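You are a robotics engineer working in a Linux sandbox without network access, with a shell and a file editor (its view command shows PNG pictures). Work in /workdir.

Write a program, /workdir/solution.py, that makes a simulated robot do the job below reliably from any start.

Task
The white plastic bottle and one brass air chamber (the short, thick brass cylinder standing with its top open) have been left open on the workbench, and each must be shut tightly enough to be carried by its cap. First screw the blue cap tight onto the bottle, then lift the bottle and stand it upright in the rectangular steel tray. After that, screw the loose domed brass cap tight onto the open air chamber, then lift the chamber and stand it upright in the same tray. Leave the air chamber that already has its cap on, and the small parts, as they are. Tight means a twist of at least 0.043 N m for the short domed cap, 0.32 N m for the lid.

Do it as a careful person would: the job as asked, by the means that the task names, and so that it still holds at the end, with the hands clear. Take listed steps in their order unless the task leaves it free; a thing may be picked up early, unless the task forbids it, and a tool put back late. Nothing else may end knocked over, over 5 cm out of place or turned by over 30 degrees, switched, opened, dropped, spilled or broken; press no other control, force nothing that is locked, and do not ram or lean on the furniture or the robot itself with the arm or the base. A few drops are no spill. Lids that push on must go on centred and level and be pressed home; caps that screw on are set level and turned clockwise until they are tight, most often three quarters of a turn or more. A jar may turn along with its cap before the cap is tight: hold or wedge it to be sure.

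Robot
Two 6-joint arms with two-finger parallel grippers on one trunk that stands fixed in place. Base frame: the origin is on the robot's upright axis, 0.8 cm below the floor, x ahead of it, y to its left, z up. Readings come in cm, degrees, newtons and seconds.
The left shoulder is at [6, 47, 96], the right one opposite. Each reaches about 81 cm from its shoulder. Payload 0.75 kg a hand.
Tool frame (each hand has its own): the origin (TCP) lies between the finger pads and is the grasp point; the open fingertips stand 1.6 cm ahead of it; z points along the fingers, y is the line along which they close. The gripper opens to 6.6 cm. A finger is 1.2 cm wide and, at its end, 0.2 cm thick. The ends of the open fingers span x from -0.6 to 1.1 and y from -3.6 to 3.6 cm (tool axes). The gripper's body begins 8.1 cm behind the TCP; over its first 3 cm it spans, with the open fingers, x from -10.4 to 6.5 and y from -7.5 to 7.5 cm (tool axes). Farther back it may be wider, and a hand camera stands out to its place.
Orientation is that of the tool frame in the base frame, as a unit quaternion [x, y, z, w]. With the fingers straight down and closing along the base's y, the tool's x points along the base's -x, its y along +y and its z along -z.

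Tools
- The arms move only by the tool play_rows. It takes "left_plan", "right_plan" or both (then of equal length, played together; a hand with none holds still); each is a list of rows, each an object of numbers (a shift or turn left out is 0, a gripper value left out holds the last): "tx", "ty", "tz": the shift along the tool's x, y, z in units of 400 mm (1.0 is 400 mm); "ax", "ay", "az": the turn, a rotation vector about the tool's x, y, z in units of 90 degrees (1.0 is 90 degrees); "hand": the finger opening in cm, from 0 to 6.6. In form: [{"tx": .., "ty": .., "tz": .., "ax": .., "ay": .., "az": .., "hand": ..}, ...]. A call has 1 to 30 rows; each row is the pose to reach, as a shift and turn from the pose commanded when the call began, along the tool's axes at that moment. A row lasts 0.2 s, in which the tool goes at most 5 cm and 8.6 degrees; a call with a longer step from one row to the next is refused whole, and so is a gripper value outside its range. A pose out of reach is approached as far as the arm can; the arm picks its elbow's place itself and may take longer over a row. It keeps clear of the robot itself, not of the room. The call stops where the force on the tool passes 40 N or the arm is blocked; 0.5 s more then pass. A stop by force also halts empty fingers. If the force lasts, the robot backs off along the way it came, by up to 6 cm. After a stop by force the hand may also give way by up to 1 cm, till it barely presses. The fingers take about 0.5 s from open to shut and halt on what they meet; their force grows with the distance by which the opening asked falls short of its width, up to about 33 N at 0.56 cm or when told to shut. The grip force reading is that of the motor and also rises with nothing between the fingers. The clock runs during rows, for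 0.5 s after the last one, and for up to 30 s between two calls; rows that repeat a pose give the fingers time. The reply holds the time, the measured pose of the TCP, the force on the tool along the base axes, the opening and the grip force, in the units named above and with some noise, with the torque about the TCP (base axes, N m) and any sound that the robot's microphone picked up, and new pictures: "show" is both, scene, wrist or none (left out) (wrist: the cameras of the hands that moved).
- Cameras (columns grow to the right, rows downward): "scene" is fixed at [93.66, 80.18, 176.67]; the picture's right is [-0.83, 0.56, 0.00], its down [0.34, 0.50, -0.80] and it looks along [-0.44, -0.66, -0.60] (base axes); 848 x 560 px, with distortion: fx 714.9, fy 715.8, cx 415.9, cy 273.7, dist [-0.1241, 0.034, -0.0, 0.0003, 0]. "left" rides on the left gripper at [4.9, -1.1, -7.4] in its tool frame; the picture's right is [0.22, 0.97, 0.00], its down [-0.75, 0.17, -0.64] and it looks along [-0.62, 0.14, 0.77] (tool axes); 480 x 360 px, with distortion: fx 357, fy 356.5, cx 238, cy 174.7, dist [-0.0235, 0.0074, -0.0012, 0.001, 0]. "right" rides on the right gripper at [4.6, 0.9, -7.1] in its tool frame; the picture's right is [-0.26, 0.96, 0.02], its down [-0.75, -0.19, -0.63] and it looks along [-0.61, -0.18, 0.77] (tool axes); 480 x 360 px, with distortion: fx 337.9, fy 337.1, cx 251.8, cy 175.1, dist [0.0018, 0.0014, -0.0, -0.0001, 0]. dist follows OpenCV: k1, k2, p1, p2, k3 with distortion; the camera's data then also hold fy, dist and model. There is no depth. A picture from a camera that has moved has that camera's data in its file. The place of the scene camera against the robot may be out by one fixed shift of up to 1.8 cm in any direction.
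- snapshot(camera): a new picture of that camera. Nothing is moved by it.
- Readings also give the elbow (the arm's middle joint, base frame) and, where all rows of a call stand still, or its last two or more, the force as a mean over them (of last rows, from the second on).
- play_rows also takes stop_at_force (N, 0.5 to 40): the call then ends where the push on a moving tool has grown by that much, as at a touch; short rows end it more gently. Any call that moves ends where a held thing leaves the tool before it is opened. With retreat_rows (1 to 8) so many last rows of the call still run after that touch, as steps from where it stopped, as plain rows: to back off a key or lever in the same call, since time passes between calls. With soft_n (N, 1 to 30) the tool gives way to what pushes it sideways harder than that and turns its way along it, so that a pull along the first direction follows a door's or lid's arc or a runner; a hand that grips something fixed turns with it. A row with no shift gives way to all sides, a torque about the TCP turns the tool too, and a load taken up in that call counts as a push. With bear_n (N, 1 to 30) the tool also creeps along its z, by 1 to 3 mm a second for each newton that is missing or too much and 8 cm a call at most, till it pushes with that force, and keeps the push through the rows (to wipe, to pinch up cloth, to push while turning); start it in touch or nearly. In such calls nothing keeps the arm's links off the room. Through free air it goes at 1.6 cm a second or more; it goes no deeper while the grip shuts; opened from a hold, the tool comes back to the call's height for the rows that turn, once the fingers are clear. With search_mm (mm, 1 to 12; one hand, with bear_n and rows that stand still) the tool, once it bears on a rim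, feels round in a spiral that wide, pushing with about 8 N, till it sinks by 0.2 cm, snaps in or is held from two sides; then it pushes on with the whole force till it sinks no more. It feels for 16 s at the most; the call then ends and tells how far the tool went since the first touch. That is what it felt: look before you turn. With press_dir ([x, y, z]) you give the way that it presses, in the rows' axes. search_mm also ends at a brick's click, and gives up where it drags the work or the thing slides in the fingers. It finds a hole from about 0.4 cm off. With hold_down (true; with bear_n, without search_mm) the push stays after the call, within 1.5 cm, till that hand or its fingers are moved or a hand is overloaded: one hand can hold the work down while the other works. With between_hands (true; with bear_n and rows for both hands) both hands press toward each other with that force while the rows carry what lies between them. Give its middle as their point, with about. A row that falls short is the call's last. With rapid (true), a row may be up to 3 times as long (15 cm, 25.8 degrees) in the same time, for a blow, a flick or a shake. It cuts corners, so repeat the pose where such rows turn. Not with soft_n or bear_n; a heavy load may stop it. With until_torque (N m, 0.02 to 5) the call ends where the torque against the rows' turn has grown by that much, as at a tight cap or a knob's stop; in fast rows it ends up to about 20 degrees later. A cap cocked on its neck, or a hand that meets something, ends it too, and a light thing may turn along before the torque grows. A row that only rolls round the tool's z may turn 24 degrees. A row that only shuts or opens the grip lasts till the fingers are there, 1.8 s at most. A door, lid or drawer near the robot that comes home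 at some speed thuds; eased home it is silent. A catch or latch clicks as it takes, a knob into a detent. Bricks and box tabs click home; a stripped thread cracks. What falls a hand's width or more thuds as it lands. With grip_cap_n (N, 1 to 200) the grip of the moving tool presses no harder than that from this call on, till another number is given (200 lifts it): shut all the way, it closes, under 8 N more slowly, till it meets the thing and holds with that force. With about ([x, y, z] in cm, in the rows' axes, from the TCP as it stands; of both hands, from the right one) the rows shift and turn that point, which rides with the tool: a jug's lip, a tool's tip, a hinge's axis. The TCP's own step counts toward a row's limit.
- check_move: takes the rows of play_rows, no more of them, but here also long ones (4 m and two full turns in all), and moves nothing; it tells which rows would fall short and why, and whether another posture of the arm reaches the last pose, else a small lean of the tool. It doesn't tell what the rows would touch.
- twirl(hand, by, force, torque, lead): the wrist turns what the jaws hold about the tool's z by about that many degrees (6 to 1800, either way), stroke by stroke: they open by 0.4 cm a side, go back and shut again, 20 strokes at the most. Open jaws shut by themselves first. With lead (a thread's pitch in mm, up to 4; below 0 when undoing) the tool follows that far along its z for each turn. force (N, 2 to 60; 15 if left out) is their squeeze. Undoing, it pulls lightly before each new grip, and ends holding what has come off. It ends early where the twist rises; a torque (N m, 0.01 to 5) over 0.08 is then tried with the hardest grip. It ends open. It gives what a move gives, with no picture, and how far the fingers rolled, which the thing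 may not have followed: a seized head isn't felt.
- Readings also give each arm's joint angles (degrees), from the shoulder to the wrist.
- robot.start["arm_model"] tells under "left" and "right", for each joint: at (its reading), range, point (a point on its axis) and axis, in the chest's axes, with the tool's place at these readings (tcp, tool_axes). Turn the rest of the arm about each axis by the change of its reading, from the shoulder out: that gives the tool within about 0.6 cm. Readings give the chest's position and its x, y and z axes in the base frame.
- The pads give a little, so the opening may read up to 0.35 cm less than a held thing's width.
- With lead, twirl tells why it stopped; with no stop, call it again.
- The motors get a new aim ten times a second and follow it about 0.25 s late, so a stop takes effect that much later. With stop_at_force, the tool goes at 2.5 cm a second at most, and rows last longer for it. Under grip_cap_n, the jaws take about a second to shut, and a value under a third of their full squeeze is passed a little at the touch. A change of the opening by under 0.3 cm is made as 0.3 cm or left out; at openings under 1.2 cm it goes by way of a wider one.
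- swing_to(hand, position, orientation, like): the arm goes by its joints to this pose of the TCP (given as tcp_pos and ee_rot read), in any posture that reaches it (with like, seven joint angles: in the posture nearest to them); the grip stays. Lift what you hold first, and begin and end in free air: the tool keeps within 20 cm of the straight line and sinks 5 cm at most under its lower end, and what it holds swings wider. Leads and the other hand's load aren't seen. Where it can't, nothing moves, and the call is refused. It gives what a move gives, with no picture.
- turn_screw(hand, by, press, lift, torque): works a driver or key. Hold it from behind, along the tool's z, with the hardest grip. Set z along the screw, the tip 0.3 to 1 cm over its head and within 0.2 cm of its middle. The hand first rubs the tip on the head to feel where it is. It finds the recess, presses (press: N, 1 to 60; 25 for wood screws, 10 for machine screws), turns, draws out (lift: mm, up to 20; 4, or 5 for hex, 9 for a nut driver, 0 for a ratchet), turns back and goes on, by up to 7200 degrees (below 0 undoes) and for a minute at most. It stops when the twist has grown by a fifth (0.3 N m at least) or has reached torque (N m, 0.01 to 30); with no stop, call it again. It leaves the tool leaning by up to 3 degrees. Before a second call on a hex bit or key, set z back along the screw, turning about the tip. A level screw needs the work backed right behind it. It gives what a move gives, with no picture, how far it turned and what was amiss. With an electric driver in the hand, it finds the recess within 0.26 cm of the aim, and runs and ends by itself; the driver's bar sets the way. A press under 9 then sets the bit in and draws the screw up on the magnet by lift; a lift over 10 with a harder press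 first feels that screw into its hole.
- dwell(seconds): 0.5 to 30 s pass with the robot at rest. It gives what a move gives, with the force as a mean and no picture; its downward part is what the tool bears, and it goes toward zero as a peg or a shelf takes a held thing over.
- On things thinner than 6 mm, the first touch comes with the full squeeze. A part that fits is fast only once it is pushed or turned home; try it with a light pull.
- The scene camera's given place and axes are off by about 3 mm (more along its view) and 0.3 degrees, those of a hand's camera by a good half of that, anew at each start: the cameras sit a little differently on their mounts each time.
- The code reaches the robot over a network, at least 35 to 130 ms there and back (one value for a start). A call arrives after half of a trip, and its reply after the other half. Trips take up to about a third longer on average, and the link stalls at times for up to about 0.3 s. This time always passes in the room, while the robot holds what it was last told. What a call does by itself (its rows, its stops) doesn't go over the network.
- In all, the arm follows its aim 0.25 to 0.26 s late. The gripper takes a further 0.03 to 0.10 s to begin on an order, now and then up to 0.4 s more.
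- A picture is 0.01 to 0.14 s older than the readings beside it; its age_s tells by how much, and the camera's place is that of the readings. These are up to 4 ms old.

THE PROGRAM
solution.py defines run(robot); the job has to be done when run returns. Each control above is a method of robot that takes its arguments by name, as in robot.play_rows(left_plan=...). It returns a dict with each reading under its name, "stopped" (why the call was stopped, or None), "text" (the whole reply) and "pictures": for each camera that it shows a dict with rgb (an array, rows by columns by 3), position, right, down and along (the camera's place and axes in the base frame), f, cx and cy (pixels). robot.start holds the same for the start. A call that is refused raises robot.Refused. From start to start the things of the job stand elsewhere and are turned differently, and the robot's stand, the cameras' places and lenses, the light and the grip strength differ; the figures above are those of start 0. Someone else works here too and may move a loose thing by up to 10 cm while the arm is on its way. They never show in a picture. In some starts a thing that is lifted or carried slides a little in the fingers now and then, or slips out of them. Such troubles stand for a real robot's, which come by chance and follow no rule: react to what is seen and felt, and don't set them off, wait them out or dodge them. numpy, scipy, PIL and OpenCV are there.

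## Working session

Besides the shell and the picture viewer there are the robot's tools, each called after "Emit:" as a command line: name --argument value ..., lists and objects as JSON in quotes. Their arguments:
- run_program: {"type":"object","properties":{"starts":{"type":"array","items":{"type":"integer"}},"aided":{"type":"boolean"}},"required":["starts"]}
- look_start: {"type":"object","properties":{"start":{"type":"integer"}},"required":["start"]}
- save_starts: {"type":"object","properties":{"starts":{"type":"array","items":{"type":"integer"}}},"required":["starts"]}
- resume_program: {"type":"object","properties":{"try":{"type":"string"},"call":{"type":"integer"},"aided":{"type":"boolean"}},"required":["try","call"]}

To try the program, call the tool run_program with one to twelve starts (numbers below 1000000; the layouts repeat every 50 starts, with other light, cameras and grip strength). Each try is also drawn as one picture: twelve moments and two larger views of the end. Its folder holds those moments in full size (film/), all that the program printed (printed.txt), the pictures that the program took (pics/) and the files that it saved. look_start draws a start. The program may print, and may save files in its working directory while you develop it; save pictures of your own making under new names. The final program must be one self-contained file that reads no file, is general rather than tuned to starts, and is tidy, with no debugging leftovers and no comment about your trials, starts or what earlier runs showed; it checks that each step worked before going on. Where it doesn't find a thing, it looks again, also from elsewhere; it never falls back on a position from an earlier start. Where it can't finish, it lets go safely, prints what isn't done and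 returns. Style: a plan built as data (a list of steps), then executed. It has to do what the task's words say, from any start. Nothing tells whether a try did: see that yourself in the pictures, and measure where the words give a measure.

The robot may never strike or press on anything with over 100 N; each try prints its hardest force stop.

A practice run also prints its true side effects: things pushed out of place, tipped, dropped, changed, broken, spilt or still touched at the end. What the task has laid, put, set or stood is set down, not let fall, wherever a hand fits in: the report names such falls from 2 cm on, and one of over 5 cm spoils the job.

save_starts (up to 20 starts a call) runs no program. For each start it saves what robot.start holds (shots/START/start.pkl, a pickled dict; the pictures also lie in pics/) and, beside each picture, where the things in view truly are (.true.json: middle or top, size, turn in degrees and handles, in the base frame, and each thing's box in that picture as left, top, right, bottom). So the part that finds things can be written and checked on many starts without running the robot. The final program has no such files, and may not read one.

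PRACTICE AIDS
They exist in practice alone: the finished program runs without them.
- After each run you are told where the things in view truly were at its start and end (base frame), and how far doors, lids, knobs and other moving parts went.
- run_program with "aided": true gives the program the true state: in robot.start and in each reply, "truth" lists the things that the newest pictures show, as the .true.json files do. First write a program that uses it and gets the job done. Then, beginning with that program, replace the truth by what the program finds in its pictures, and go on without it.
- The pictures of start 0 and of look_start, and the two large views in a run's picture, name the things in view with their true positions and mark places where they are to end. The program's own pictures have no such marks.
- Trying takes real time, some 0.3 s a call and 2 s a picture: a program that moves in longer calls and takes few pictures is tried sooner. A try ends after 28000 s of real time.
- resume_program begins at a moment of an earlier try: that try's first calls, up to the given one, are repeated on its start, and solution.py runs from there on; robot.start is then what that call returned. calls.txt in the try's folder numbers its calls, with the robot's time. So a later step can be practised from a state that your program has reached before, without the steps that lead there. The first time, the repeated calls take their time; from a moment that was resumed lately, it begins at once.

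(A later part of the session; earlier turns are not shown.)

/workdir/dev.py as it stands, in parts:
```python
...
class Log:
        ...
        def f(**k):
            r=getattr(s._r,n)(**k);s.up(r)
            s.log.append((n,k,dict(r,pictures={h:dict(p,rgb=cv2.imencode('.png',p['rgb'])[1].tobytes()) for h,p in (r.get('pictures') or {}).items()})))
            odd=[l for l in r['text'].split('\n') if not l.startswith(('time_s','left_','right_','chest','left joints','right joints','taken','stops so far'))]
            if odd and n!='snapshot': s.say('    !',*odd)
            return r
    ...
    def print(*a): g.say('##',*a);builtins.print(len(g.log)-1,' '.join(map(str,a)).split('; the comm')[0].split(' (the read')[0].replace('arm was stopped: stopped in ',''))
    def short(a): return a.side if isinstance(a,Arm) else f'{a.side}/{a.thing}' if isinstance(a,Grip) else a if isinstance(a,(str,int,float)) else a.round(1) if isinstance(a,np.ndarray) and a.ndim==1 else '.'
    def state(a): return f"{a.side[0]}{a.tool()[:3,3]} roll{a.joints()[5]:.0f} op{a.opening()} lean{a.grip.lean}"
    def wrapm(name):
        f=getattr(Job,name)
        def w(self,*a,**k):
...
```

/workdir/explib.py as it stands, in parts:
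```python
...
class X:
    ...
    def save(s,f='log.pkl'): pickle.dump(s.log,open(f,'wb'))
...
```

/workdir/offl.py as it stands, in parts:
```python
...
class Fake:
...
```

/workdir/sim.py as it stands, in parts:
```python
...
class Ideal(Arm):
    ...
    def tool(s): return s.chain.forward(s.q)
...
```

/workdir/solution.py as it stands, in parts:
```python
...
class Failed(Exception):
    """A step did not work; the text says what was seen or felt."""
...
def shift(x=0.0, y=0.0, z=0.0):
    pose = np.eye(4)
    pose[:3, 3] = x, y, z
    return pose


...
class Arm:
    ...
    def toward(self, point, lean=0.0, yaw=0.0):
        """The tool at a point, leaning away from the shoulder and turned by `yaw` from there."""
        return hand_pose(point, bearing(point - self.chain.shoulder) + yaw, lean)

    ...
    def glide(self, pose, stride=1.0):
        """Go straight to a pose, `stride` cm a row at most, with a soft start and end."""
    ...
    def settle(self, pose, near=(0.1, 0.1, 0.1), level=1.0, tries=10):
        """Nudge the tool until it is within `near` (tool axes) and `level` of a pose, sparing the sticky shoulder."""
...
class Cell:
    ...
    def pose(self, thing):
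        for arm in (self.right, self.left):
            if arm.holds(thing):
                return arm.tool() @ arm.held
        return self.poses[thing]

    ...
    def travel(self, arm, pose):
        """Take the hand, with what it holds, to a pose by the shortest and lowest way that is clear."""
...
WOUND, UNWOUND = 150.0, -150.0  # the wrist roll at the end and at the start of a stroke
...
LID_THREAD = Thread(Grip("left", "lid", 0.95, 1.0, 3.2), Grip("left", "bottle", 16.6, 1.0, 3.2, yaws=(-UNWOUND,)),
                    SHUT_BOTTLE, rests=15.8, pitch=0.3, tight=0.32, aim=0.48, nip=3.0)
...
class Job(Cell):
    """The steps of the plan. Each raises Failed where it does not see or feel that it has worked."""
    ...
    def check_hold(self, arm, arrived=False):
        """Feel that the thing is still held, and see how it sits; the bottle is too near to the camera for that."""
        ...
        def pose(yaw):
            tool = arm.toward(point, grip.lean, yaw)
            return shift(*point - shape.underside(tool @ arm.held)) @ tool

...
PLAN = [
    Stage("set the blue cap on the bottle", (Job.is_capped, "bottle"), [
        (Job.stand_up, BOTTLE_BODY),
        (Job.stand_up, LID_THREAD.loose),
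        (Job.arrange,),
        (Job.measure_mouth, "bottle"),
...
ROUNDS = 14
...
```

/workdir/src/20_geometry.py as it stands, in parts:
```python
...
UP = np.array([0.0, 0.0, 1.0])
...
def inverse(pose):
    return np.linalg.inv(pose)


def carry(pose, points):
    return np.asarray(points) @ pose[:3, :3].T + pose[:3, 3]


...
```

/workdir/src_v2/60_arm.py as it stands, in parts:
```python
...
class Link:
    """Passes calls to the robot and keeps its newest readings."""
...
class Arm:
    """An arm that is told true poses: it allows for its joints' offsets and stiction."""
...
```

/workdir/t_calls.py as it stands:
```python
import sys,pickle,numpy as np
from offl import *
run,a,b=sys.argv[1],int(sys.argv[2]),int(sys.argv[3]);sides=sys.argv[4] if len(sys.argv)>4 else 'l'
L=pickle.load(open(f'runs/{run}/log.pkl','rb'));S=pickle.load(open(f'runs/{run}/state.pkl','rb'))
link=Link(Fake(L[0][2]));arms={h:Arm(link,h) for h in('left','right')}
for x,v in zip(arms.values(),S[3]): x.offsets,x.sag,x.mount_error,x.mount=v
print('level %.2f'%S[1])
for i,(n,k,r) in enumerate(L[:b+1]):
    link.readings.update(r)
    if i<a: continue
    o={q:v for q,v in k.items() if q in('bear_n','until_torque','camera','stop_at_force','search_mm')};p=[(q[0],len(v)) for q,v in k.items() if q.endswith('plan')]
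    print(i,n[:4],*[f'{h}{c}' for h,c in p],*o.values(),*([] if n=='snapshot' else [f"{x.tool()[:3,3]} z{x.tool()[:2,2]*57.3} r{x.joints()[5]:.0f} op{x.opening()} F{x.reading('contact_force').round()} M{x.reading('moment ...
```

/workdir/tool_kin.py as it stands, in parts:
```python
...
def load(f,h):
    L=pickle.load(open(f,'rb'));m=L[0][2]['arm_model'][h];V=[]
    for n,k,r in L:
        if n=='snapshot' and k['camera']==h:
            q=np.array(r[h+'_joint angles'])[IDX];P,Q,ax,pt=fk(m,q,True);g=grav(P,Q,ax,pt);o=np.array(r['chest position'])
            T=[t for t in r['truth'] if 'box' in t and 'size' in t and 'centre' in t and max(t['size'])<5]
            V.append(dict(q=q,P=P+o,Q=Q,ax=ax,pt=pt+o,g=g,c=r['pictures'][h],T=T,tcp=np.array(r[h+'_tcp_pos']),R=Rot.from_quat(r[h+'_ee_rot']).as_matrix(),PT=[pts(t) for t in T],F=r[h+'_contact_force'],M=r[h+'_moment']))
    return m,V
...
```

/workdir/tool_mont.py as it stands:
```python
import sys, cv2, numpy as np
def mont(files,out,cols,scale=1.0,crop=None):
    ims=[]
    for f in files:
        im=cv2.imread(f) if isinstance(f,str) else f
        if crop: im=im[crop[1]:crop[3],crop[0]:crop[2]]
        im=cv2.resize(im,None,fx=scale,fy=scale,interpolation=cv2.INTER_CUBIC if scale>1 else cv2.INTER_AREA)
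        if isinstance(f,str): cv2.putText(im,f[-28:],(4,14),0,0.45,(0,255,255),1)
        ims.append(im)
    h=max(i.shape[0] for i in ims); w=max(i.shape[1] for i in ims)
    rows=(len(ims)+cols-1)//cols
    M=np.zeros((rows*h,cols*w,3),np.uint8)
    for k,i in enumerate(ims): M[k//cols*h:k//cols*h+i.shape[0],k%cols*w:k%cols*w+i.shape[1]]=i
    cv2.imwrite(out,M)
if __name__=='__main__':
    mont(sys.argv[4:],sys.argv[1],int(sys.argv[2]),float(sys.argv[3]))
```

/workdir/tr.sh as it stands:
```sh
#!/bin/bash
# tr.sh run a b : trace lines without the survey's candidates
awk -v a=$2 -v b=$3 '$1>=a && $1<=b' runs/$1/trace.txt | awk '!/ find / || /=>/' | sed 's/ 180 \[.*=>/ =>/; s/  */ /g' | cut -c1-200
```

Emit:
run_program --starts '[62,68,176,120,56]' --aided true

```text
start 62: the program ran to its end; ended at 653 s after 378 calls; force stops 0; side effects: none; picture: runs/034_start62/film.png
truly, at the start (base frame, cm): bottle of cleaning concentrate middle [40.4, -16.6, 97.3], turned 14.0 degrees; parts tray top [44.5, -31.3, 89.3], turned 5.0 degrees; air chamber middle [51.4, -0.2, 91.0], turned 131.0 degrees; parts scale tare button middle [37.0, 51.0, 90.8], slid to -0.0 (shut 0.0, open 0.2); parts scale middle [45.7, 56.4, 89.8], turned -91.0 degrees; steel parts tray middle [44.5, -31.3, 90.0], turned 5.0 degrees; lid middle [42.5, -8.6, 89.7], turned -91.0 degrees; short domed cap middle [45.8, 6.4, 90.9], turned -91.0 degrees; vice jaw middle [38.1, 84.5, 95.9], slid to 0.0 (shut 0.0, open 8.0); threaded pipe nipple middle [60.7, -14.2, 89.6], turned -82.0 degrees; threaded pipe nipple middle [61.6, -18.0, 89.6], turned -80.0 degrees; threaded pipe nipple middle [61.4, -16.7, 89.6], turned -81.0 degrees; threaded pipe nipple middle [59.3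, -9.1, 89.6], turned -78.0 degrees; threaded pipe nipple middle [59.8, -10.3, 89.6], turned -78.0 degrees; threaded pipe nipple middle [61.3, -15.4, 89.6], turned -80.0 degrees; threaded pipe nipple middle [60.7, -12.9, 89.6], turned -82.0 degrees
truly, at the end (base frame, cm): bottle of cleaning concentrate middle [47.7, -29.7, 97.7], turned -18.0 degrees; parts tray top [44.5, -31.3, 89.3], turned 5.0 degrees; air chamber middle [40.2, -33.6, 91.4], turned -119.0 degrees; short domed cap middle [40.2, -33.6, 95.0], turned -116.0 degrees; lid middle [47.7, -29.7, 105.7], turned 110.0 degrees; parts scale tare button middle [37.0, 51.0, 90.8], slid to -0.0 (shut 0.0, open 0.2); steel parts tray middle [44.5, -31.3, 90.0], turned 5.0 degrees; parts scale middle [45.7, 56.4, 89.8], turned -91.0 degrees
truly, parts that move: parts scale tare button slides from 0 (shut) to 2 (open) mm: -0 at the start, -0 to -0 on the way, -0 at the end; vice jaw slides from 0 (shut) to 80 (open) mm: 0 at the start, 0 to 0 on the way, 0 at the end; cleaner timer turns from 0 (shut) to 270 (open) degrees: 0 at the start, 0 to 0 on the way, 0 at the end; clamp lever turns from 0 (shut) to 90 (open) degrees: 0 at the start, 0 to 0 on the way, 0 at the end; clamp ram slides from 0 (shut) to 32 (open) mm: 0 at the start, 0 to 0 on the way, 0 at the end; sealing pad slides from 0 (shut) to 13 (open) mm: -0 at the start, -0 to -0 on the way, -0 at the end
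167 capped bottle: tight at 0.54 N m
333 capped air chamber: tight at 0.22 N m

start 68: the program ran to its end; ended at 810 s after 493 calls; force stops 0; side effects: none; picture: runs/034_start68/film.png
truly, at the start (base frame, cm): bottle of cleaning concentrate middle [53.6, -7.9, 97.4], turned 88.0 degrees; parts tray top [51.7, -25.2, 89.4], turned -177.0 degrees; air chamber middle [56.9, 10.7, 91.1], turned 52.0 degrees; steel parts tray middle [51.7, -25.2, 90.1], turned -177.0 degrees; lid middle [50.9, 7.3, 89.8], turned -94.0 degrees; short domed cap middle [55.1, 22.1, 91.0], turned -94.0 degrees
truly, at the end (base frame, cm): bottle of cleaning concentrate middle [55.6, -25.0, 97.8], turned 67.0 degrees; parts tray top [51.7, -25.2, 89.4], turned -177.0 degrees; air chamber middle [47.4, -27.4, 91.5], turned -167.0 degrees; short domed cap middle [47.4, -27.4, 95.1], turned 159.0 degrees; lid middle [55.6, -25.0, 105.7], turned 42.0 degrees; steel parts tray middle [51.7, -25.2, 90.1], turned -177.0 degrees
truly, parts that move: parts scale tare button slides from 0 (shut) to 2 (open) mm: -0 at the start, -0 to -0 on the way, -0 at the end; cleaner timer turns from 0 (shut) to 270 (open) degrees: 0 at the start, 0 to 0 on the way, 0 at the end; vent button slides from 0 (shut) to 4 (open) mm: -0 at the start, -0 to -0 on the way, -0 at the end; clamp lever turns from 0 (shut) to 90 (open) degrees: 0 at the start, 0 to 0 on the way, 0 at the end; sealing pad slides from 0 (shut) to 13 (open) mm: -0 at the start, -0 to -0 on the way, -0 at the end; clamp ram slides from 0 (shut) to 32 (open) mm: 0 at the start, 0 to 0 on the way, 0 at the end; hand pump slides from 0 (shut) to 40 (open) mm: -0 at the start, -0 to -0 on the way, -0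 at the end
119 the blue cap is tilted in the fingers
266 capped bottle: tight at 0.60 N m
429 capped air chamber: tight at 0.24 N m

start 176: the program ran to its end; ended at 344 s after 202 calls; force stops 0; side effects: none; picture: runs/034_start176/film.png
truly, at the start (base frame, cm): bottle of cleaning concentrate middle [46.7, 8.9, 96.9], turned 85.0 degrees; parts tray top [59.1, -24.8, 88.9], turned 15.0 degrees; air chamber middle [66.3, 21.5, 90.6], turned -32.0 degrees; lid middle [53.8, 9.1, 89.3], turned -92.0 degrees; short domed cap middle [57.3, 24.0, 90.4], turned -92.0 degrees
truly, at the end (base frame, cm): bottle of cleaning concentrate middle [48.8, -5.4, 96.9], turned 80.0 degrees; parts tray top [59.1, -24.8, 88.9], turned 15.0 degrees; air chamber middle [66.3, 21.5, 90.6], turned -32.0 degrees
truly, parts that move: parts scale tare button slides from 0 (shut) to 2 (open) mm: -0 at the start, -0 to -0 on the way, -0 at the end; cleaner timer turns from 0 (shut) to 270 (open) degrees: 0 at the start, 0 to 0 on the way, 0 at the end; clamp ram slides from 0 (shut) to 32 (open) mm: 0 at the start, 0 to 0 on the way, 0 at the end; clamp lever turns from 0 (shut) to 90 (open) degrees: 0 at the start, 0 to 0 on the way, 0 at the end; sealing pad slides from 0 (shut) to 13 (open) mm: -0 at the start, -0 to -0 on the way, -0 at the end; vent button slides from 0 (shut) to 4 (open) mm: -0 at the start, -0 to -0 on the way, -0 at the end
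68 there is no free place for the bottle
132 there is no free place for the bottle
197 there is no free place for the bottle
202 not done: set the blue cap on the bottle; screw the blue cap tight; stand the bottle in the tray; set the domed cap on the air chamber; screw the domed cap tight; stand the air chamber in the tray

start 120: the program ran to its end; ended at 773 s after 451 calls; force stops 0; side effects: none; picture: runs/034_start120/film.png
truly, at the start (base frame, cm): bottle of cleaning concentrate middle [29.0, -17.0, 95.7], turned -109.0 degrees; parts tray top [37.0, -35.2, 87.7], turned -57.0 degrees; air chamber middle [49.3, 4.1, 89.4], turned 0.0 degrees; parts scale tare button middle [34.7, 60.8, 89.2], slid to -0.0 (shut 0.0, open 0.2); steel parts tray middle [37.0, -35.2, 88.4], turned -57.0 degrees; lid middle [38.1, 1.0, 88.1], turned -93.0 degrees; parts scale middle [43.6, 65.8, 88.2], turned -93.0 degrees; knurled ring nut middle [55.4, -15.9, 87.6], turned -140.0 degrees; threaded pipe nipple middle [56.8, -9.1, 87.9], turned -83.0 degrees; threaded pipe nipple middle [57.5, -10.3, 87.9], turned -83.0 degrees; threaded pipe nipple middle [56.6, -7.8, 87.9], turned -83.0 degrees; threaded pipe nipple middle [56.5, -6.5, 87.9], turned -83.0 degrees; threaded pipe nipple middle [56.0, -5.3, 87.9], turned -84.0 degrees; threaded pipe nipple middle [56.0, -4.0, 87.9], turned -84.0 degrees; knurled ring nut middle [59.5, -15.6, 87.6], turned -100.0 degrees; wire basket middle [59.3, 37.9, 91.9], turned -93.0 degrees
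truly, at the end (base frame, cm): bottle of cleaning concentrate middle [39.4, -37.2, 96.1], turned -141.0 degrees; parts tray top [37.0, -35.2, 87.7], turned -57.0 degrees; air chamber middle [33.6, -32.5, 89.8], turned 120.0 degrees; lid middle [39.4, -37.2, 104.0], turned 113.0 degrees; short domed cap middle [33.6, -32.5, 93.3], turned -157.0 degrees; steel parts tray middle [37.0, -35.2, 88.4], turned -57.0 degrees; parts scale tare button middle [34.7, 60.8, 89.2], slid to -0.0 (shut 0.0, open 0.2); clamp ram middle [57.1, -53.1, 104.3], slid to 0.0 (shut 0.0, open 3.2); clamp lever middle [59.2, -51.0, 108.3], turned to 0.0 degrees (shut 0.0, open 90.0); sealing pad middle [57.1, -53.1, 97.6], slid to -0.0 (shut 0.0, open 1.3); parts scale middle [43.6, 65.8, 88.2], turned -93.0 degrees; hand pump middle [55.6, -63.1, 99.6], slid to -0.0 (shut 0.0, open 4.0)
truly, parts that move: parts scale tare button slides from 0 (shut) to 2 (open) mm: -0 at the start, -0 to -0 on the way, -0 at the end; clamp ram slides from 0 (shut) to 32 (open) mm: 0 at the start, 0 to 0 on the way, 0 at the end; clamp lever turns from 0 (shut) to 90 (open) degrees: 0 at the start, 0 to 0 on the way, 0 at the end; vent button slides from 0 (shut) to 4 (open) mm: -0 at the start, -0 to -0 on the way, -0 at the end; cleaner timer turns from 0 (shut) to 270 (open) degrees: 0 at the start, 0 to 0 on the way, 0 at the end; sealing pad slides from 0 (shut) to 13 (open) mm: -0 at the start, -0 to -0 on the way, -0 at the end; hand pump slides from 0 (shut) to 40 (open) mm: -0 at the start, -0 to -0 on the way, -0 at the end
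116 the blue cap is tilted in the fingers
260 capped bottle: tight at 0.49 N m
404 capped air chamber: tight at 0.20 N m

start 56: the program ran to its end; ended at 510 s after 302 calls; force stops 0; side effects: none; picture: runs/034_start56/film.png
truly, at the start (base frame, cm): bottle of cleaning concentrate middle [37.6, -14.6, 97.1], turned -167.0 degrees; parts tray top [49.8, -18.3, 89.1], turned 82.0 degrees; air chamber middle [50.5, 15.6, 90.8], turned 101.0 degrees; parts scale tare button middle [40.4, 65.5, 90.6], slid to -0.0 (shut 0.0, open 0.2); steel parts tray middle [49.8, -18.3, 89.8], turned 82.0 degrees; lid middle [42.5, 5.7, 89.5], turned -94.0 degrees; short domed cap middle [46.6, 20.4, 90.6], turned -94.0 degrees; parts scale middle [49.4, 70.4, 89.6], turned -94.0 degrees; knurled ring nut middle [60.6, -10.6, 89.0], turned -76.0 degrees; threaded pipe nipple middle [61.0, -4.8, 89.3], turned -84.0 degrees; threaded pipe nipple middle [61.6, -6.0, 89.3], turned -84.0 degrees; threaded pipe nipple middle [60.8, -3.5, 89.3], turned -85.0 degrees; wire basket middle [64.5, 42.1, 93.3], turned -94.0 degrees; short burner tube middle [63.7, -20.0, 89.3], turned 78.0 degrees; threaded pipe nipple middle [60.8, -2.2, 89.3], turned -84.0 degrees; knurled ring nut middle [62.9, -9.2, 89.0], turned -110.0 degrees
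truly, at the end (base frame, cm): bottle of cleaning concentrate middle [50.8, -15.4, 97.5], turned 171.0 degrees; parts tray top [49.8, -18.3, 89.1], turned 82.0 degrees; air chamber middle [47.5, -22.4, 91.2], turned -140.0 degrees; short domed cap middle [47.5, -22.4, 94.7], turned -97.0 degrees; parts scale tare button middle [40.4, 65.5, 90.6], slid to -0.0 (shut 0.0, open 0.2); clamp ram middle [60.4, -48.8, 105.7], slid to 0.0 (shut 0.0, open 3.2); lid middle [50.8, -15.4, 105.4], turned -30.0 degrees; clamp lever middle [62.5, -46.7, 109.7], turned to 0.0 degrees (shut 0.0, open 90.0); sealing pad middle [60.4, -48.8, 99.0], slid to -0.0 (shut 0.0, open 1.3); hand pump middle [58.6, -58.7, 101.0], slid to -0.0 (shut 0.0, open 4.0)
truly, parts that move: parts scale tare button slides from 0 (shut) to 2 (open) mm: -0 at the start, -0 to -0 on the way, -0 at the end; clamp ram slides from 0 (shut) to 32 (open) mm: 0 at the start, 0 to 0 on the way, 0 at the end; clamp lever turns from 0 (shut) to 90 (open) degrees: 0 at the start, 0 to 0 on the way, 0 at the end; sealing pad slides from 0 (shut) to 13 (open) mm: -0 at the start, -0 to -0 on the way, -0 at the end; hand pump slides from 0 (shut) to 40 (open) mm: -0 at the start, -0 to -0 on the way, -0 at the end; cleaner timer turns from 0 (shut) to 270 (open) degrees: 0 at the start, 0 to 0 on the way, 0 at the end
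125 capped bottle: tight at 0.61 N m
259 capped air chamber: tight at 0.17 N m
```

```bash
cd /workdir && export OMP_NUM_THREADS=1 OPENBLAS_NUM_THREADS=1; ./tr.sh 034_start176 52 68; python - <<'E'
from offl import *
S=pickle.load(open('runs/034_start176/state.pkl','rb'));b=S[2];print(S[1],b['inward'],b['edge']);c=b['clutter'];print(len(c),c[c[:,0]<55][:,:2].T)
E
./tr.sh 034_start68 75 121;  ./tr.sh 034_start120 100 118
```

```text
52 find bottle 0 [46.8 9.3] 0.83 543 [70.2 40.1] 0.40 -11 => [46.8 9.3] 0 | true [46.7, 8.9, 96.9] 0
52 find tray 0 [ 59.2 -24.1] 0.73 366 [ 62. -33.2] 0.36 -29 => [ 59.2 -24.1] 0 | true [59.1, -24.8, 89.6] 0
52 find air chamber 0 [66.5 21.9] 0.66 141 [68.9 39.2] 0.42 -14 => [66.5 21.9] 0 | true [66.3, 21.5, 90.6] 0
52 find blue cap 0 [53.7 9.5] 0.91 118 [ 76.4 -14.2] 0.48 8 => [53.7 9.5] 0 | true [53.8, 9.1, 89.3] 0
52 find domed cap 0 [57.4 24.4] 0.67 57 [69.8 8.4] 0.53 26 => [57.4 24.4] 0 | true [57.3, 24.0, 90.4] 0
52 survey -> t60
55 see bottle 0.75 [46.68 9.6 88.27] moved [-0.11 0.32 -0.36] tilt 0.5 | true [46.7, 8.9, 96.9] 85.0 0
59 see bottle 0.83 [46.65 9.6 88.28] moved [-0.03 0. 0.02] tilt 0.9 | true [46.7, 8.9, 96.9] 85.0 0
62 take right/bottle -> r[46.88 9.62 98.55] roll-1 op6.09 lean85 t98
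64 lift right -> r[ 46.98 9.49 100.39] roll-2 op6.09 lean85 t100
66 carry_over right [48.5 -5. 88.4] -> r[ 48.63 -5.02 100.98] roll-1 op6.09 lean85 t104
68 set_down right -> r[48.58 -5.12 98.56] roll-1 op6.09 lean85 t108
68 ## there is no free place for the bottle
88.40098163973833 [ 1.   -0.03  0.  ] 43.5
191 []
76 carry_over left [53. 28. 88.6] -> l[52.56 28.26 92.8 ] roll-1 op3.05 lean25 r[53.92 -8.17 99.12] roll4 op6.05 lean85 t116
77 see blue cap 0.75 [52.96 28.05 90.67] moved [ 0. -0.01 0.03] tilt 1.0 | true [52.8, 28.3, 91.8] -90.0 0
79 set_down left -> l[52.84 28.3 90.84] roll-1 op3.05 lean25 r[53.93 -8.19 99.1 ] roll4 op6.05 lean85 t120
81 let_go left -> r[53.93 -8.18 99.11] roll4 op6.05 lean85 t124
84 lift right -> r[ 54.04 -8.09 100.44] roll4 op6.05 lean85 t130
86 carry_over right [42.9 17.1 88.6] -> r[ 42.93 17.15 101.11] roll3 op6.05 lean85 t136
88 set_down right -> r[42.81 17.24 99.06] roll4 op6.05 lean85 t140
93 see bottle 0.83 [43.05 17.43 88.55] moved [ 0.24 0.29 -0.09] tilt 1.8 | true [42.5, 17.8, 97.4] 100.0 1
97 see blue cap 0.88 [53.26 28.09 88.46] moved [ 0.02 0. -0.18] tilt 0.6 | true [53.0, 28.4, 89.8] -90.0 0
99 see blue cap 0.85 [53.18 28.11 88.67] moved [-0.08 0.02 0.21] tilt 1.3 | true [53.0, 28.4, 89.8] -90.0 0
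103 take left/lid -> l[53.24 28.13 90.71] roll-1 op3.05 lean0.0 r[42.82 17.23 99.06] roll4 op6.05 lean85 t166
105 see blue cap 0.78 [53.33 28.13 90.49] moved [ 0.03 -0.04 0.13] tilt 1.9 | true [53.1, 28.4, 91.6] -89.0 0
105 lift left -> l[53.35 28.15 92.39] roll-1 op3.05 lean0.0 r[42.82 17.23 99.06] roll4 op6.05 lean85 t168
109 see blue cap 0.69 [ 42.34 17.59 107.62] moved [ 0.03 -0.01 0.01] tilt 2.5 | true [42.0, 17.7, 108.6] 43.0 1
116 ! the left tool went since the first touch: [0.01, 0.12, -0.66] stopped in row 5 (left hand): it sank and bears again, or is held from two sides; the commanded pose is now the measured one
118 see blue cap 0.68 [ 42.69 17.6 107.92] moved [-0. -0.11 -0.07] tilt 15.4 | true [42.4, 17.9, 109.1] 41.0 19
119 ## the blue cap is tilted in the fingers
120 see blue cap 0.68 [ 42.66 17.63 107.93] moved [-0.02 0.03 0.01] tilt 15.3 | true [42.3, 17.9, 109.1] 41.0 19
100 take left/lid -> l[48.35 16.04 89.04] roll1 op3.04 lean0.0 r[33.53 11.52 97.92] roll-1 op5.87 lean85 t169
102 see blue cap 0.76 [48.45 15.94 88.99] moved [ 0.08 -0.05 0.01] tilt 2.7 | true [48.6, 15.7, 89.7] -74.0 0
102 lift left -> l[48.31 16.03 90.74] roll1 op3.04 lean0.0 r[33.53 11.52 97.92] roll-1 op5.87 lean85 t170
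106 see blue cap 0.79 [ 33.89 11.56 105.97] moved [ 0.01 -0.02 -0.02] tilt 2.7 | true [34.1, 11.5, 106.8] 61.0 0
113 ! the left tool went since the first touch: [0.24, -0.02, -0.59] stopped in row 5 (left hand): it sank and bears again, or is held from two sides; the commanded pose is now the measured one
115 see blue cap 0.68 [ 33.71 11.34 106.43] moved [ 0.02 -0.17 0.09] tilt 21.3 | true [33.9, 11.5, 107.2] 59.0 20
116 ## the blue cap is tilted in the fingers
117 see blue cap 0.68 [ 33.73 11.33 106.45] moved [ 0.02 -0.01 0.01] tilt 21.1 | true [33.9, 11.5, 107.2] 59.0 20
```

```bash
cd /workdir && export OMP_NUM_THREADS=1 OPENBLAS_NUM_THREADS=1 && python t_calls.py 034_start68 108 117 l lid,bot | sed 's/ M\[[^]]*\]//; s/op3.0.//'; ./tr.sh 034_start120 85 92;  python t_calls.py 034_start120 105 114 l lid,bot | sed 's/ M\[[^]]*\]//; s/op3.0.//'; cat t_eng.py
```

```text
level 88.64
108 play l6 [ 42.27  17.6  109.51] z[0.21 0.05] r-151  F[-17.  14. -13.] ('bottle ', [42.5, 17.8, 97.4], 100.0, 1) ('lid', [42.0, 17.7, 108.6], 43.0, 1)
109 snap left ('bottle ', [42.5, 17.8, 97.4], 100.0, 1) ('lid', [42.0, 17.7, 108.6], 43.0, 1)
110 snap left ('bottle ', [42.5, 17.8, 97.4], 100.0, 1) ('lid', [42.0, 17.7, 108.6], 43.0, 1)
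111 play l7 [ 42.39  17.55 107.71] z[ 0.24 -0.33] r-151  F[ 20. -15.  10.] ('bottle ', [42.5, 17.8, 97.4], 100.0, 1) ('lid', [42.2, 17.6, 106.8], 43.0, 1)
112 play l1 [ 42.45  17.61 107.71] z[ 0.23 -0.32] r-151  F[ 13. -12.   6.] ('bottle ', [42.5, 17.8, 97.4], 100.0, 1) ('lid', [42.2, 17.7, 106.8], 43.0, 1)
113 play l1 [ 42.52  17.68 107.65] z[ 0.14 -0.25] r-151  F[ 17. -14.  10.] ('bottle ', [42.5, 17.8, 97.4], 100.0, 1) ('lid', [42.3, 17.8, 106.7], 43.0, 1)
114 play l7 [ 42.49  17.71 107.48] z[ 1.41 -1.25] r-151  F[ 15. -12.  17.] ('bottle ', [42.6, 17.8, 97.4], 100.0, 1) ('lid', [42.3, 17.8, 106.6], 43.0, 2)
115 play l5 4 [ 42.51  17.71 107.47] z[ 1.58 -1.22] r-151  F[ 14. -12.  18.] ('bottle ', [42.6, 17.7, 97.4], 100.0, 1) ('lid', [42.3, 17.8, 106.6], 44.0, 2)
116 play l5 6 5 [ 42.53  17.85 106.79] z[ 3.02 -2.17] r-152  F[ 5. -4.  8.] ('bottle ', [42.6, 17.7, 97.4], 100.0, 1) ('lid', [42.4, 17.9, 106.0], 42.0, 21)
117 play l4 [ 42.59  17.75 109.89] z[ 1.09 -0.7 ] r-151  F[-17.  14. -13.] ('bottle ', [42.6, 17.7, 97.4], 100.0, 1) ('lid', [42.4, 17.9, 109.1], 41.0, 19)
86 set_down right -> r[33.51 11.53 97.92] roll-1 op5.87 lean85 t142
90 see bottle 0.88 [33.71 11.62 86.99] moved [ 0.22 0.09 -0.13] tilt 0.5 | true [33.9, 11.4, 95.7] -93.0 1
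level 87.12
105 play l7 [ 33.91  11.42 107.74] z[ 0.14 -0.08] r-149  F[ 15. -19.  12.] ('bottle ', [33.9, 11.4, 95.7], -93.0, 1) ('lid', [34.1, 11.5, 106.8], 61.0, 0)
106 snap left ('bottle ', [33.9, 11.4, 95.7], -93.0, 1) ('lid', [34.1, 11.5, 106.8], 61.0, 0)
107 snap left ('bottle ', [33.9, 11.4, 95.7], -93.0, 1) ('lid', [34.1, 11.5, 106.8], 61.0, 0)
108 play l7 [ 33.74  11.21 105.88] z[ 0.05 -0.16] r-149  F[ 15. -19.   9.] ('bottle ', [33.9, 11.4, 95.7], -93.0, 1) ('lid', [33.9, 11.3, 104.9], 61.0, 0)
109 play l1 [ 33.7   11.32 105.82] z[0.11 0.08] r-149  F[ 14. -21.   8.] ('bottle ', [33.9, 11.4, 95.7], -93.0, 1) ('lid', [33.9, 11.4, 104.9], 60.0, 0)
110 play l1 [ 33.76  11.33 105.9 ] z[ 0.13 -0.08] r-149  F[-4.  4. -8.] ('bottle ', [33.9, 11.4, 95.7], -93.0, 1) ('lid', [34.0, 11.4, 105.0], 60.0, 0)
111 play l7 [ 33.67  11.43 105.77] z[ 0.79 -1.43] r-149  F[ 11. -16.  16.] ('bottle ', [33.9, 11.4, 95.7], -93.0, 1) ('lid', [33.9, 11.5, 104.8], 61.0, 2)
112 play l5 4 [ 33.67  11.42 105.76] z[ 0.96 -1.58] r-149  F[ 11. -15.  16.] ('bottle ', [33.9, 11.4, 95.7], -93.0, 1) ('lid', [33.9, 11.5, 104.8], 60.0, 2)
113 play l5 6 5 [ 33.92  11.4  105.16] z[ 1.32 -3.28] r-148  F[ 6. -6.  8.] ('bottle ', [34.0, 11.4, 95.7], -93.0, 2) ('lid', [34.1, 11.5, 104.3], 59.0, 23)
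114 play l4 [ 33.7   11.38 108.11] z[ 0.61 -0.93] r-149  F[-12.  19. -12.] ('bottle ', [34.0, 11.4, 95.7], -93.0, 2) ('lid', [33.9, 11.5, 107.2], 59.0, 20)
import sys,pickle,glob,numpy as np
for run in sorted(sum([glob.glob(f'runs/{a}*') for a in sys.argv[1:]],[])):
    try: L=pickle.load(open(run+'/log.pkl','rb'))
    except Exception: continue
    T={};out=[]
    for i,(n,k,r) in enumerate(L):
        old=dict(T);T.update({t['name']:t for t in r.get('truth') or []})
        if k.get('bear_n')==4 and 'until_torque' in k:
            a,b=('lid','bottle of cleaning concentrate') if k['until_torque']>.3 else ('short domed cap','air chamber')
            d=lambda T:(np.array(T[a]['centre'])-T[b]['centre']).round(1).tolist()
            out.append(f"{a[:3]} {i} {d(old)} t{old[a]['tilt']}->{d(T)}")
    print(run[5:],*out,sep=' | ')
```

```bash
cd /workdir && export OMP_NUM_THREADS=1 OPENBLAS_NUM_THREADS=1 && grep -H "first touch" runs/02[5-8]*/trace.txt runs/034*/trace.txt | cut -c6-110; cat > t_lid.py <<'E'
from offl import *
for run in sorted(sum([glob.glob(f'runs/{a}*') for a in sys.argv[1:]],[])):
    L=pickle.load(open(run+'/log.pkl','rb'));S=pickle.load(open(run+'/state.pkl','rb'))
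    link=Link(Fake(L[0][2]));a=Arm(link,'left');a.offsets,a.sag,a.mount_error,a.mount=S[3][0];H=[]
    for i,(n,k,r) in enumerate(L):
        link.readings.update(r);H.append(a.tool())
        if k.get('bear_n')==4: break
    else: continue
    b=[f for f in S[0] if f[0]=='bottle' and f[2][0][1]=='left' and len(f[2])==1 and f[2][0][0]<i][-1];l=[f for f in S[0] if f[0]=='blue cap' and f[2][0][0]<i][-1]
    mouth=carry(b[5],16.8*UP);held=inverse(l[2][0][3])@l[5];R=H[i-2][:3,:3]
    e=lambda T:((T@held)[:3,3]-mouth)@R
    print(run[5:],'before',e(H[i-2]),'after',e(H[i]),'held',held[:2,3],'tilt',(held[:2,2]*57.3).round(1),'%.2f %.2f'%(b[6],l[6]))
E
python t_lid.py 025 026 027 028 034
```

```text
025_start11/trace.txt:117     ! the left tool went since the first touch: [0.14, -0.25, -1.01] stopped in
025_start15/trace.txt:87     ! the left tool went since the first touch: [-0.29, -0.36, -0.91] stopped in
025_start16/trace.txt:118     ! the left tool went since the first touch: [-0.42, -0.41, -0.98] stopped i
025_start19/trace.txt:119     ! the left tool went since the first touch: [-0.3, 0.01, -0.9] stopped in r
026_start21/trace.txt:112     ! the left tool went since the first touch: [0.12, -0.13, -0.9] stopped in 
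026_start27/trace.txt:181     ! the left tool went since the first touch: [0.15, -0.33, -1.11] stopped in
026_start4/trace.txt:130     ! the left tool went since the first touch: [0.29, -0.34, -0.89] stopped in 
027_start29/trace.txt:122     ! the left tool went since the first touch: [0.37, -0.24, -0.96] stopped in
027_start30/trace.txt:114     ! the left tool went since the first touch: [0.19, -0.27, -0.9] stopped in 
027_start31/trace.txt:120     ! the left tool went since the first touch: [0.11, -0.19, -0.92] stopped in
027_start32/trace.txt:116     ! the left tool went since the first touch: [-0.37, -0.09, -0.91] stopped i
027_start33/trace.txt:126     ! the left tool went since the first touch: [0.06, -0.12, -0.69] stopped in
028_start3/trace.txt:109     ! the left tool went since the first touch: [0.09, -0.14, -0.8] stopped in r
028_start34/trace.txt:110     ! the left tool went since the first touch: [0.17, -0.2, -0.85] stopped in 
028_start55/trace.txt:129     ! the left tool went since the first touch: [-0.11, -0.16, -0.93] stopped i
028_start58/trace.txt:114     ! the left tool went since the first touch: [-0.02, -0.01, -0.86] stopped i
028_start59/trace.txt:119     ! the left tool went since the first touch: [0.02, -0.18, -0.66] stopped in
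034_start120/trace.txt:113     ! the left tool went since the first touch: [0.24, -0.02, -0.59] stopped i
034_start120/trace.txt:249     ! the left tool went since the first touch: [-0.15, -0.44, -0.95] stopped 
034_start56/trace.txt:115     ! the left tool went since the first touch: [-0.05, 0.05, -0.89] stopped in
034_start68/trace.txt:116     ! the left tool went since the first touch: [0.01, 0.12, -0.66] stopped in 
034_start68/trace.txt:255     ! the left tool went since the first touch: [0.49, -0.28, -1.0] stopped in 
025_start11 before [-0.02  0.   -0.35] after [-0.08  0.03 -0.26] held [-0.05 -0.01] tilt [ 3.  -0.4] 0.87 0.78
025_start13 before [ 0.04  0.02 -0.31] after [-0.07  0.15  0.61] held [-0.1  0. ] tilt [ 2.8 -0.3] 0.84 0.78
025_start15 before [-0.05 -0.01 -0.4 ] after [-0.16  0.08 -0.33] held [ 0.04 -0.02] tilt [2.3 0. ] 0.90 0.69
025_start16 before [ 0.04 -0.07 -0.36] after [-0.02 -0.15 -0.29] held [-0.08 -0.02] tilt [ 2.3 -0.6] 0.85 0.74
025_start18 before [ 0.04 -0.01 -0.15] after [0.07 0.01 0.66] held [-0.04 -0.01] tilt [ 2.5 -0.5] 0.80 0.72
025_start19 before [ 0.02 -0.03 -0.34] after [ 0.11 -0.08 -0.31] held [-0.07 -0.03] tilt [ 2.4 -0.4] 0.86 0.75
026_start2 before [-0.   -0.04 -0.18] after [-0.04  0.03  0.67] held [-0.13 -0.03] tilt [1.8 0.2] 0.83 0.86
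026_start21 before [ 0.02  0.11 -0.28] after [ 0.01  0.05 -0.22] held [-0.09 -0.02] tilt [ 2.9 -0.3] 0.91 0.89
026_start24 before [ 0.  -0.  -0.3] after [-0.02  0.14  0.62] held [-0.07 -0.03] tilt [2.4 0.3] 0.84 0.85
026_start25 before [ 0.05  0.01 -0.25] after [-0.03  0.11  0.56] held [-0.02 -0.01] tilt [2.7 0.1] 0.91 0.74
026_start27 before [-0.05 -0.06 -0.24] after [-0.15 -0.08 -0.25] held [-0.08 -0.02] tilt [ 3.  -0.1] 0.89 0.72
026_start4 before [ 0.    0.05 -0.39] after [ 0.07  0.13 -0.25] held [-0.03 -0.01] tilt [ 2.7 -0.3] 0.87 0.92
027_start28 before [ 0.02 -0.02 -0.36] after [ 0.16 -0.12  0.64] held [ 0.07 -0.  ] tilt [ 2.6 -0.6] 0.79 0.82
027_start29 before [ 0.03  0.   -0.28] after [-0.03 -0.03 -0.23] held [0.03 0.02] tilt [ 2.3 -1. ] 0.84 0.86
027_start30 before [ 0.05  0.1  -0.3 ] after [-0.    0.11 -0.27] held [ 0.04 -0.02] tilt [ 2.5 -0. ] 0.90 0.82
027_start31 before [ 0.   -0.04 -0.36] after [-0.02  0.02 -0.3 ] held [-0.01 -0.01] tilt [ 2.5 -0.1] 0.84 0.75
027_start32 before [-0.03 -0.01 -0.32] after [-0.1  -0.02 -0.23] held [-0.19 -0.01] tilt [ 2.6 -0.2] 0.88 0.90
027_start33 before [-0.03  0.   -0.34] after [ 0.03 -0.06 -0.04] held [-0.1  -0.01] tilt [ 2.4 -0.1] 0.88 0.70
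028_start3 before [-0.03  0.05 -0.26] after [ 0.03  0.04 -0.16] held [-0.02 -0.04] tilt [2.2 0.3] 0.88 0.82
028_start34 before [-0.03 -0.11 -0.34] after [-0.03 -0.04 -0.21] held [ 0.   -0.02] tilt [ 2.6 -0.6] 0.89 0.69
028_start55 before [-0.04  0.01 -0.37] after [ 0.02  0.01 -0.32] held [-0.18  0.02] tilt [ 3.  -0.8] 0.89 0.85
028_start58 before [-0.   -0.05 -0.25] after [ 0.01  0.01 -0.22] held [-0.22  0.  ] tilt [ 3.7 -0.6] 0.89 0.80
028_start59 before [-0.01 -0.07 -0.36] after [-0.02 -0.07 -0.11] held [-0.07 -0.02] tilt [2.3 0.2] 0.89 0.80
034_start120 before [-0.    0.02 -0.36] after [-0.06  0.07 -0.21] held [-0.16  0.01] tilt [ 2.7 -0.8] 0.88 0.79
034_start56 before [-0.09 -0.05 -0.32] after [ 0.03 -0.06 -0.21] held [-0.07 -0.01] tilt [ 2.6 -0.1] 0.87 0.83
034_start62 before [-0.01 -0.03 -0.33] after [0.12 0.01 0.65] held [ 0.02 -0.01] tilt [2.5 0.1] 0.83 0.79
034_start68 before [-0.02 -0.   -0.38] after [-0.01 -0.03 -0.2 ] held [ 0.02 -0.04] tilt [2.4 0.3] 0.83 0.69
```

```bash
cd /workdir; cat > inj_probe.py <<'E'
def inject(g):
    def probe(self,thread):
        arm,cap,vessel=self.left,'lid','bottle';mouth=carry(self.pose(vessel),16.8*UP);R=[]
        def goal(h,dx=0,dy=0):
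            tool=arm.toward(mouth,0,-UNWOUND);return shift(*mouth+h*UP-(tool@arm.held)[:3,3])@tool@shift(dx,dy)
        self.travel(arm,goal(2.));self.check_hold(arm)
        P=sorted(itertools.product(np.arange(-2,3)*.09,repeat=2),key=lambda p:np.hypot(*p))[:21]
        for p in P:
            arm.glide(goal(.3,*p),.4);arm.settle(goal(.3,*p),(.04,.04,.15));e=lambda:(self.pose(cap)[:3,3]-mouth)@arm.tool()[:3,:3];a=e()
            arm.glide(goal(-.7,*p),.3);R.append(np.r_[a,e()]);arm.glide(goal(1.,*p),.6)
        np.save('probe.npy',R);globals().update(ROUNDS=0);Job.leave=lambda s:None;raise Failed('probed')
    PLAN[0].steps[-2]=(probe,LID_THREAD)
E
cat src/*.py dev.py inj_probe.py > solution.py
```

```text
(no output)
```

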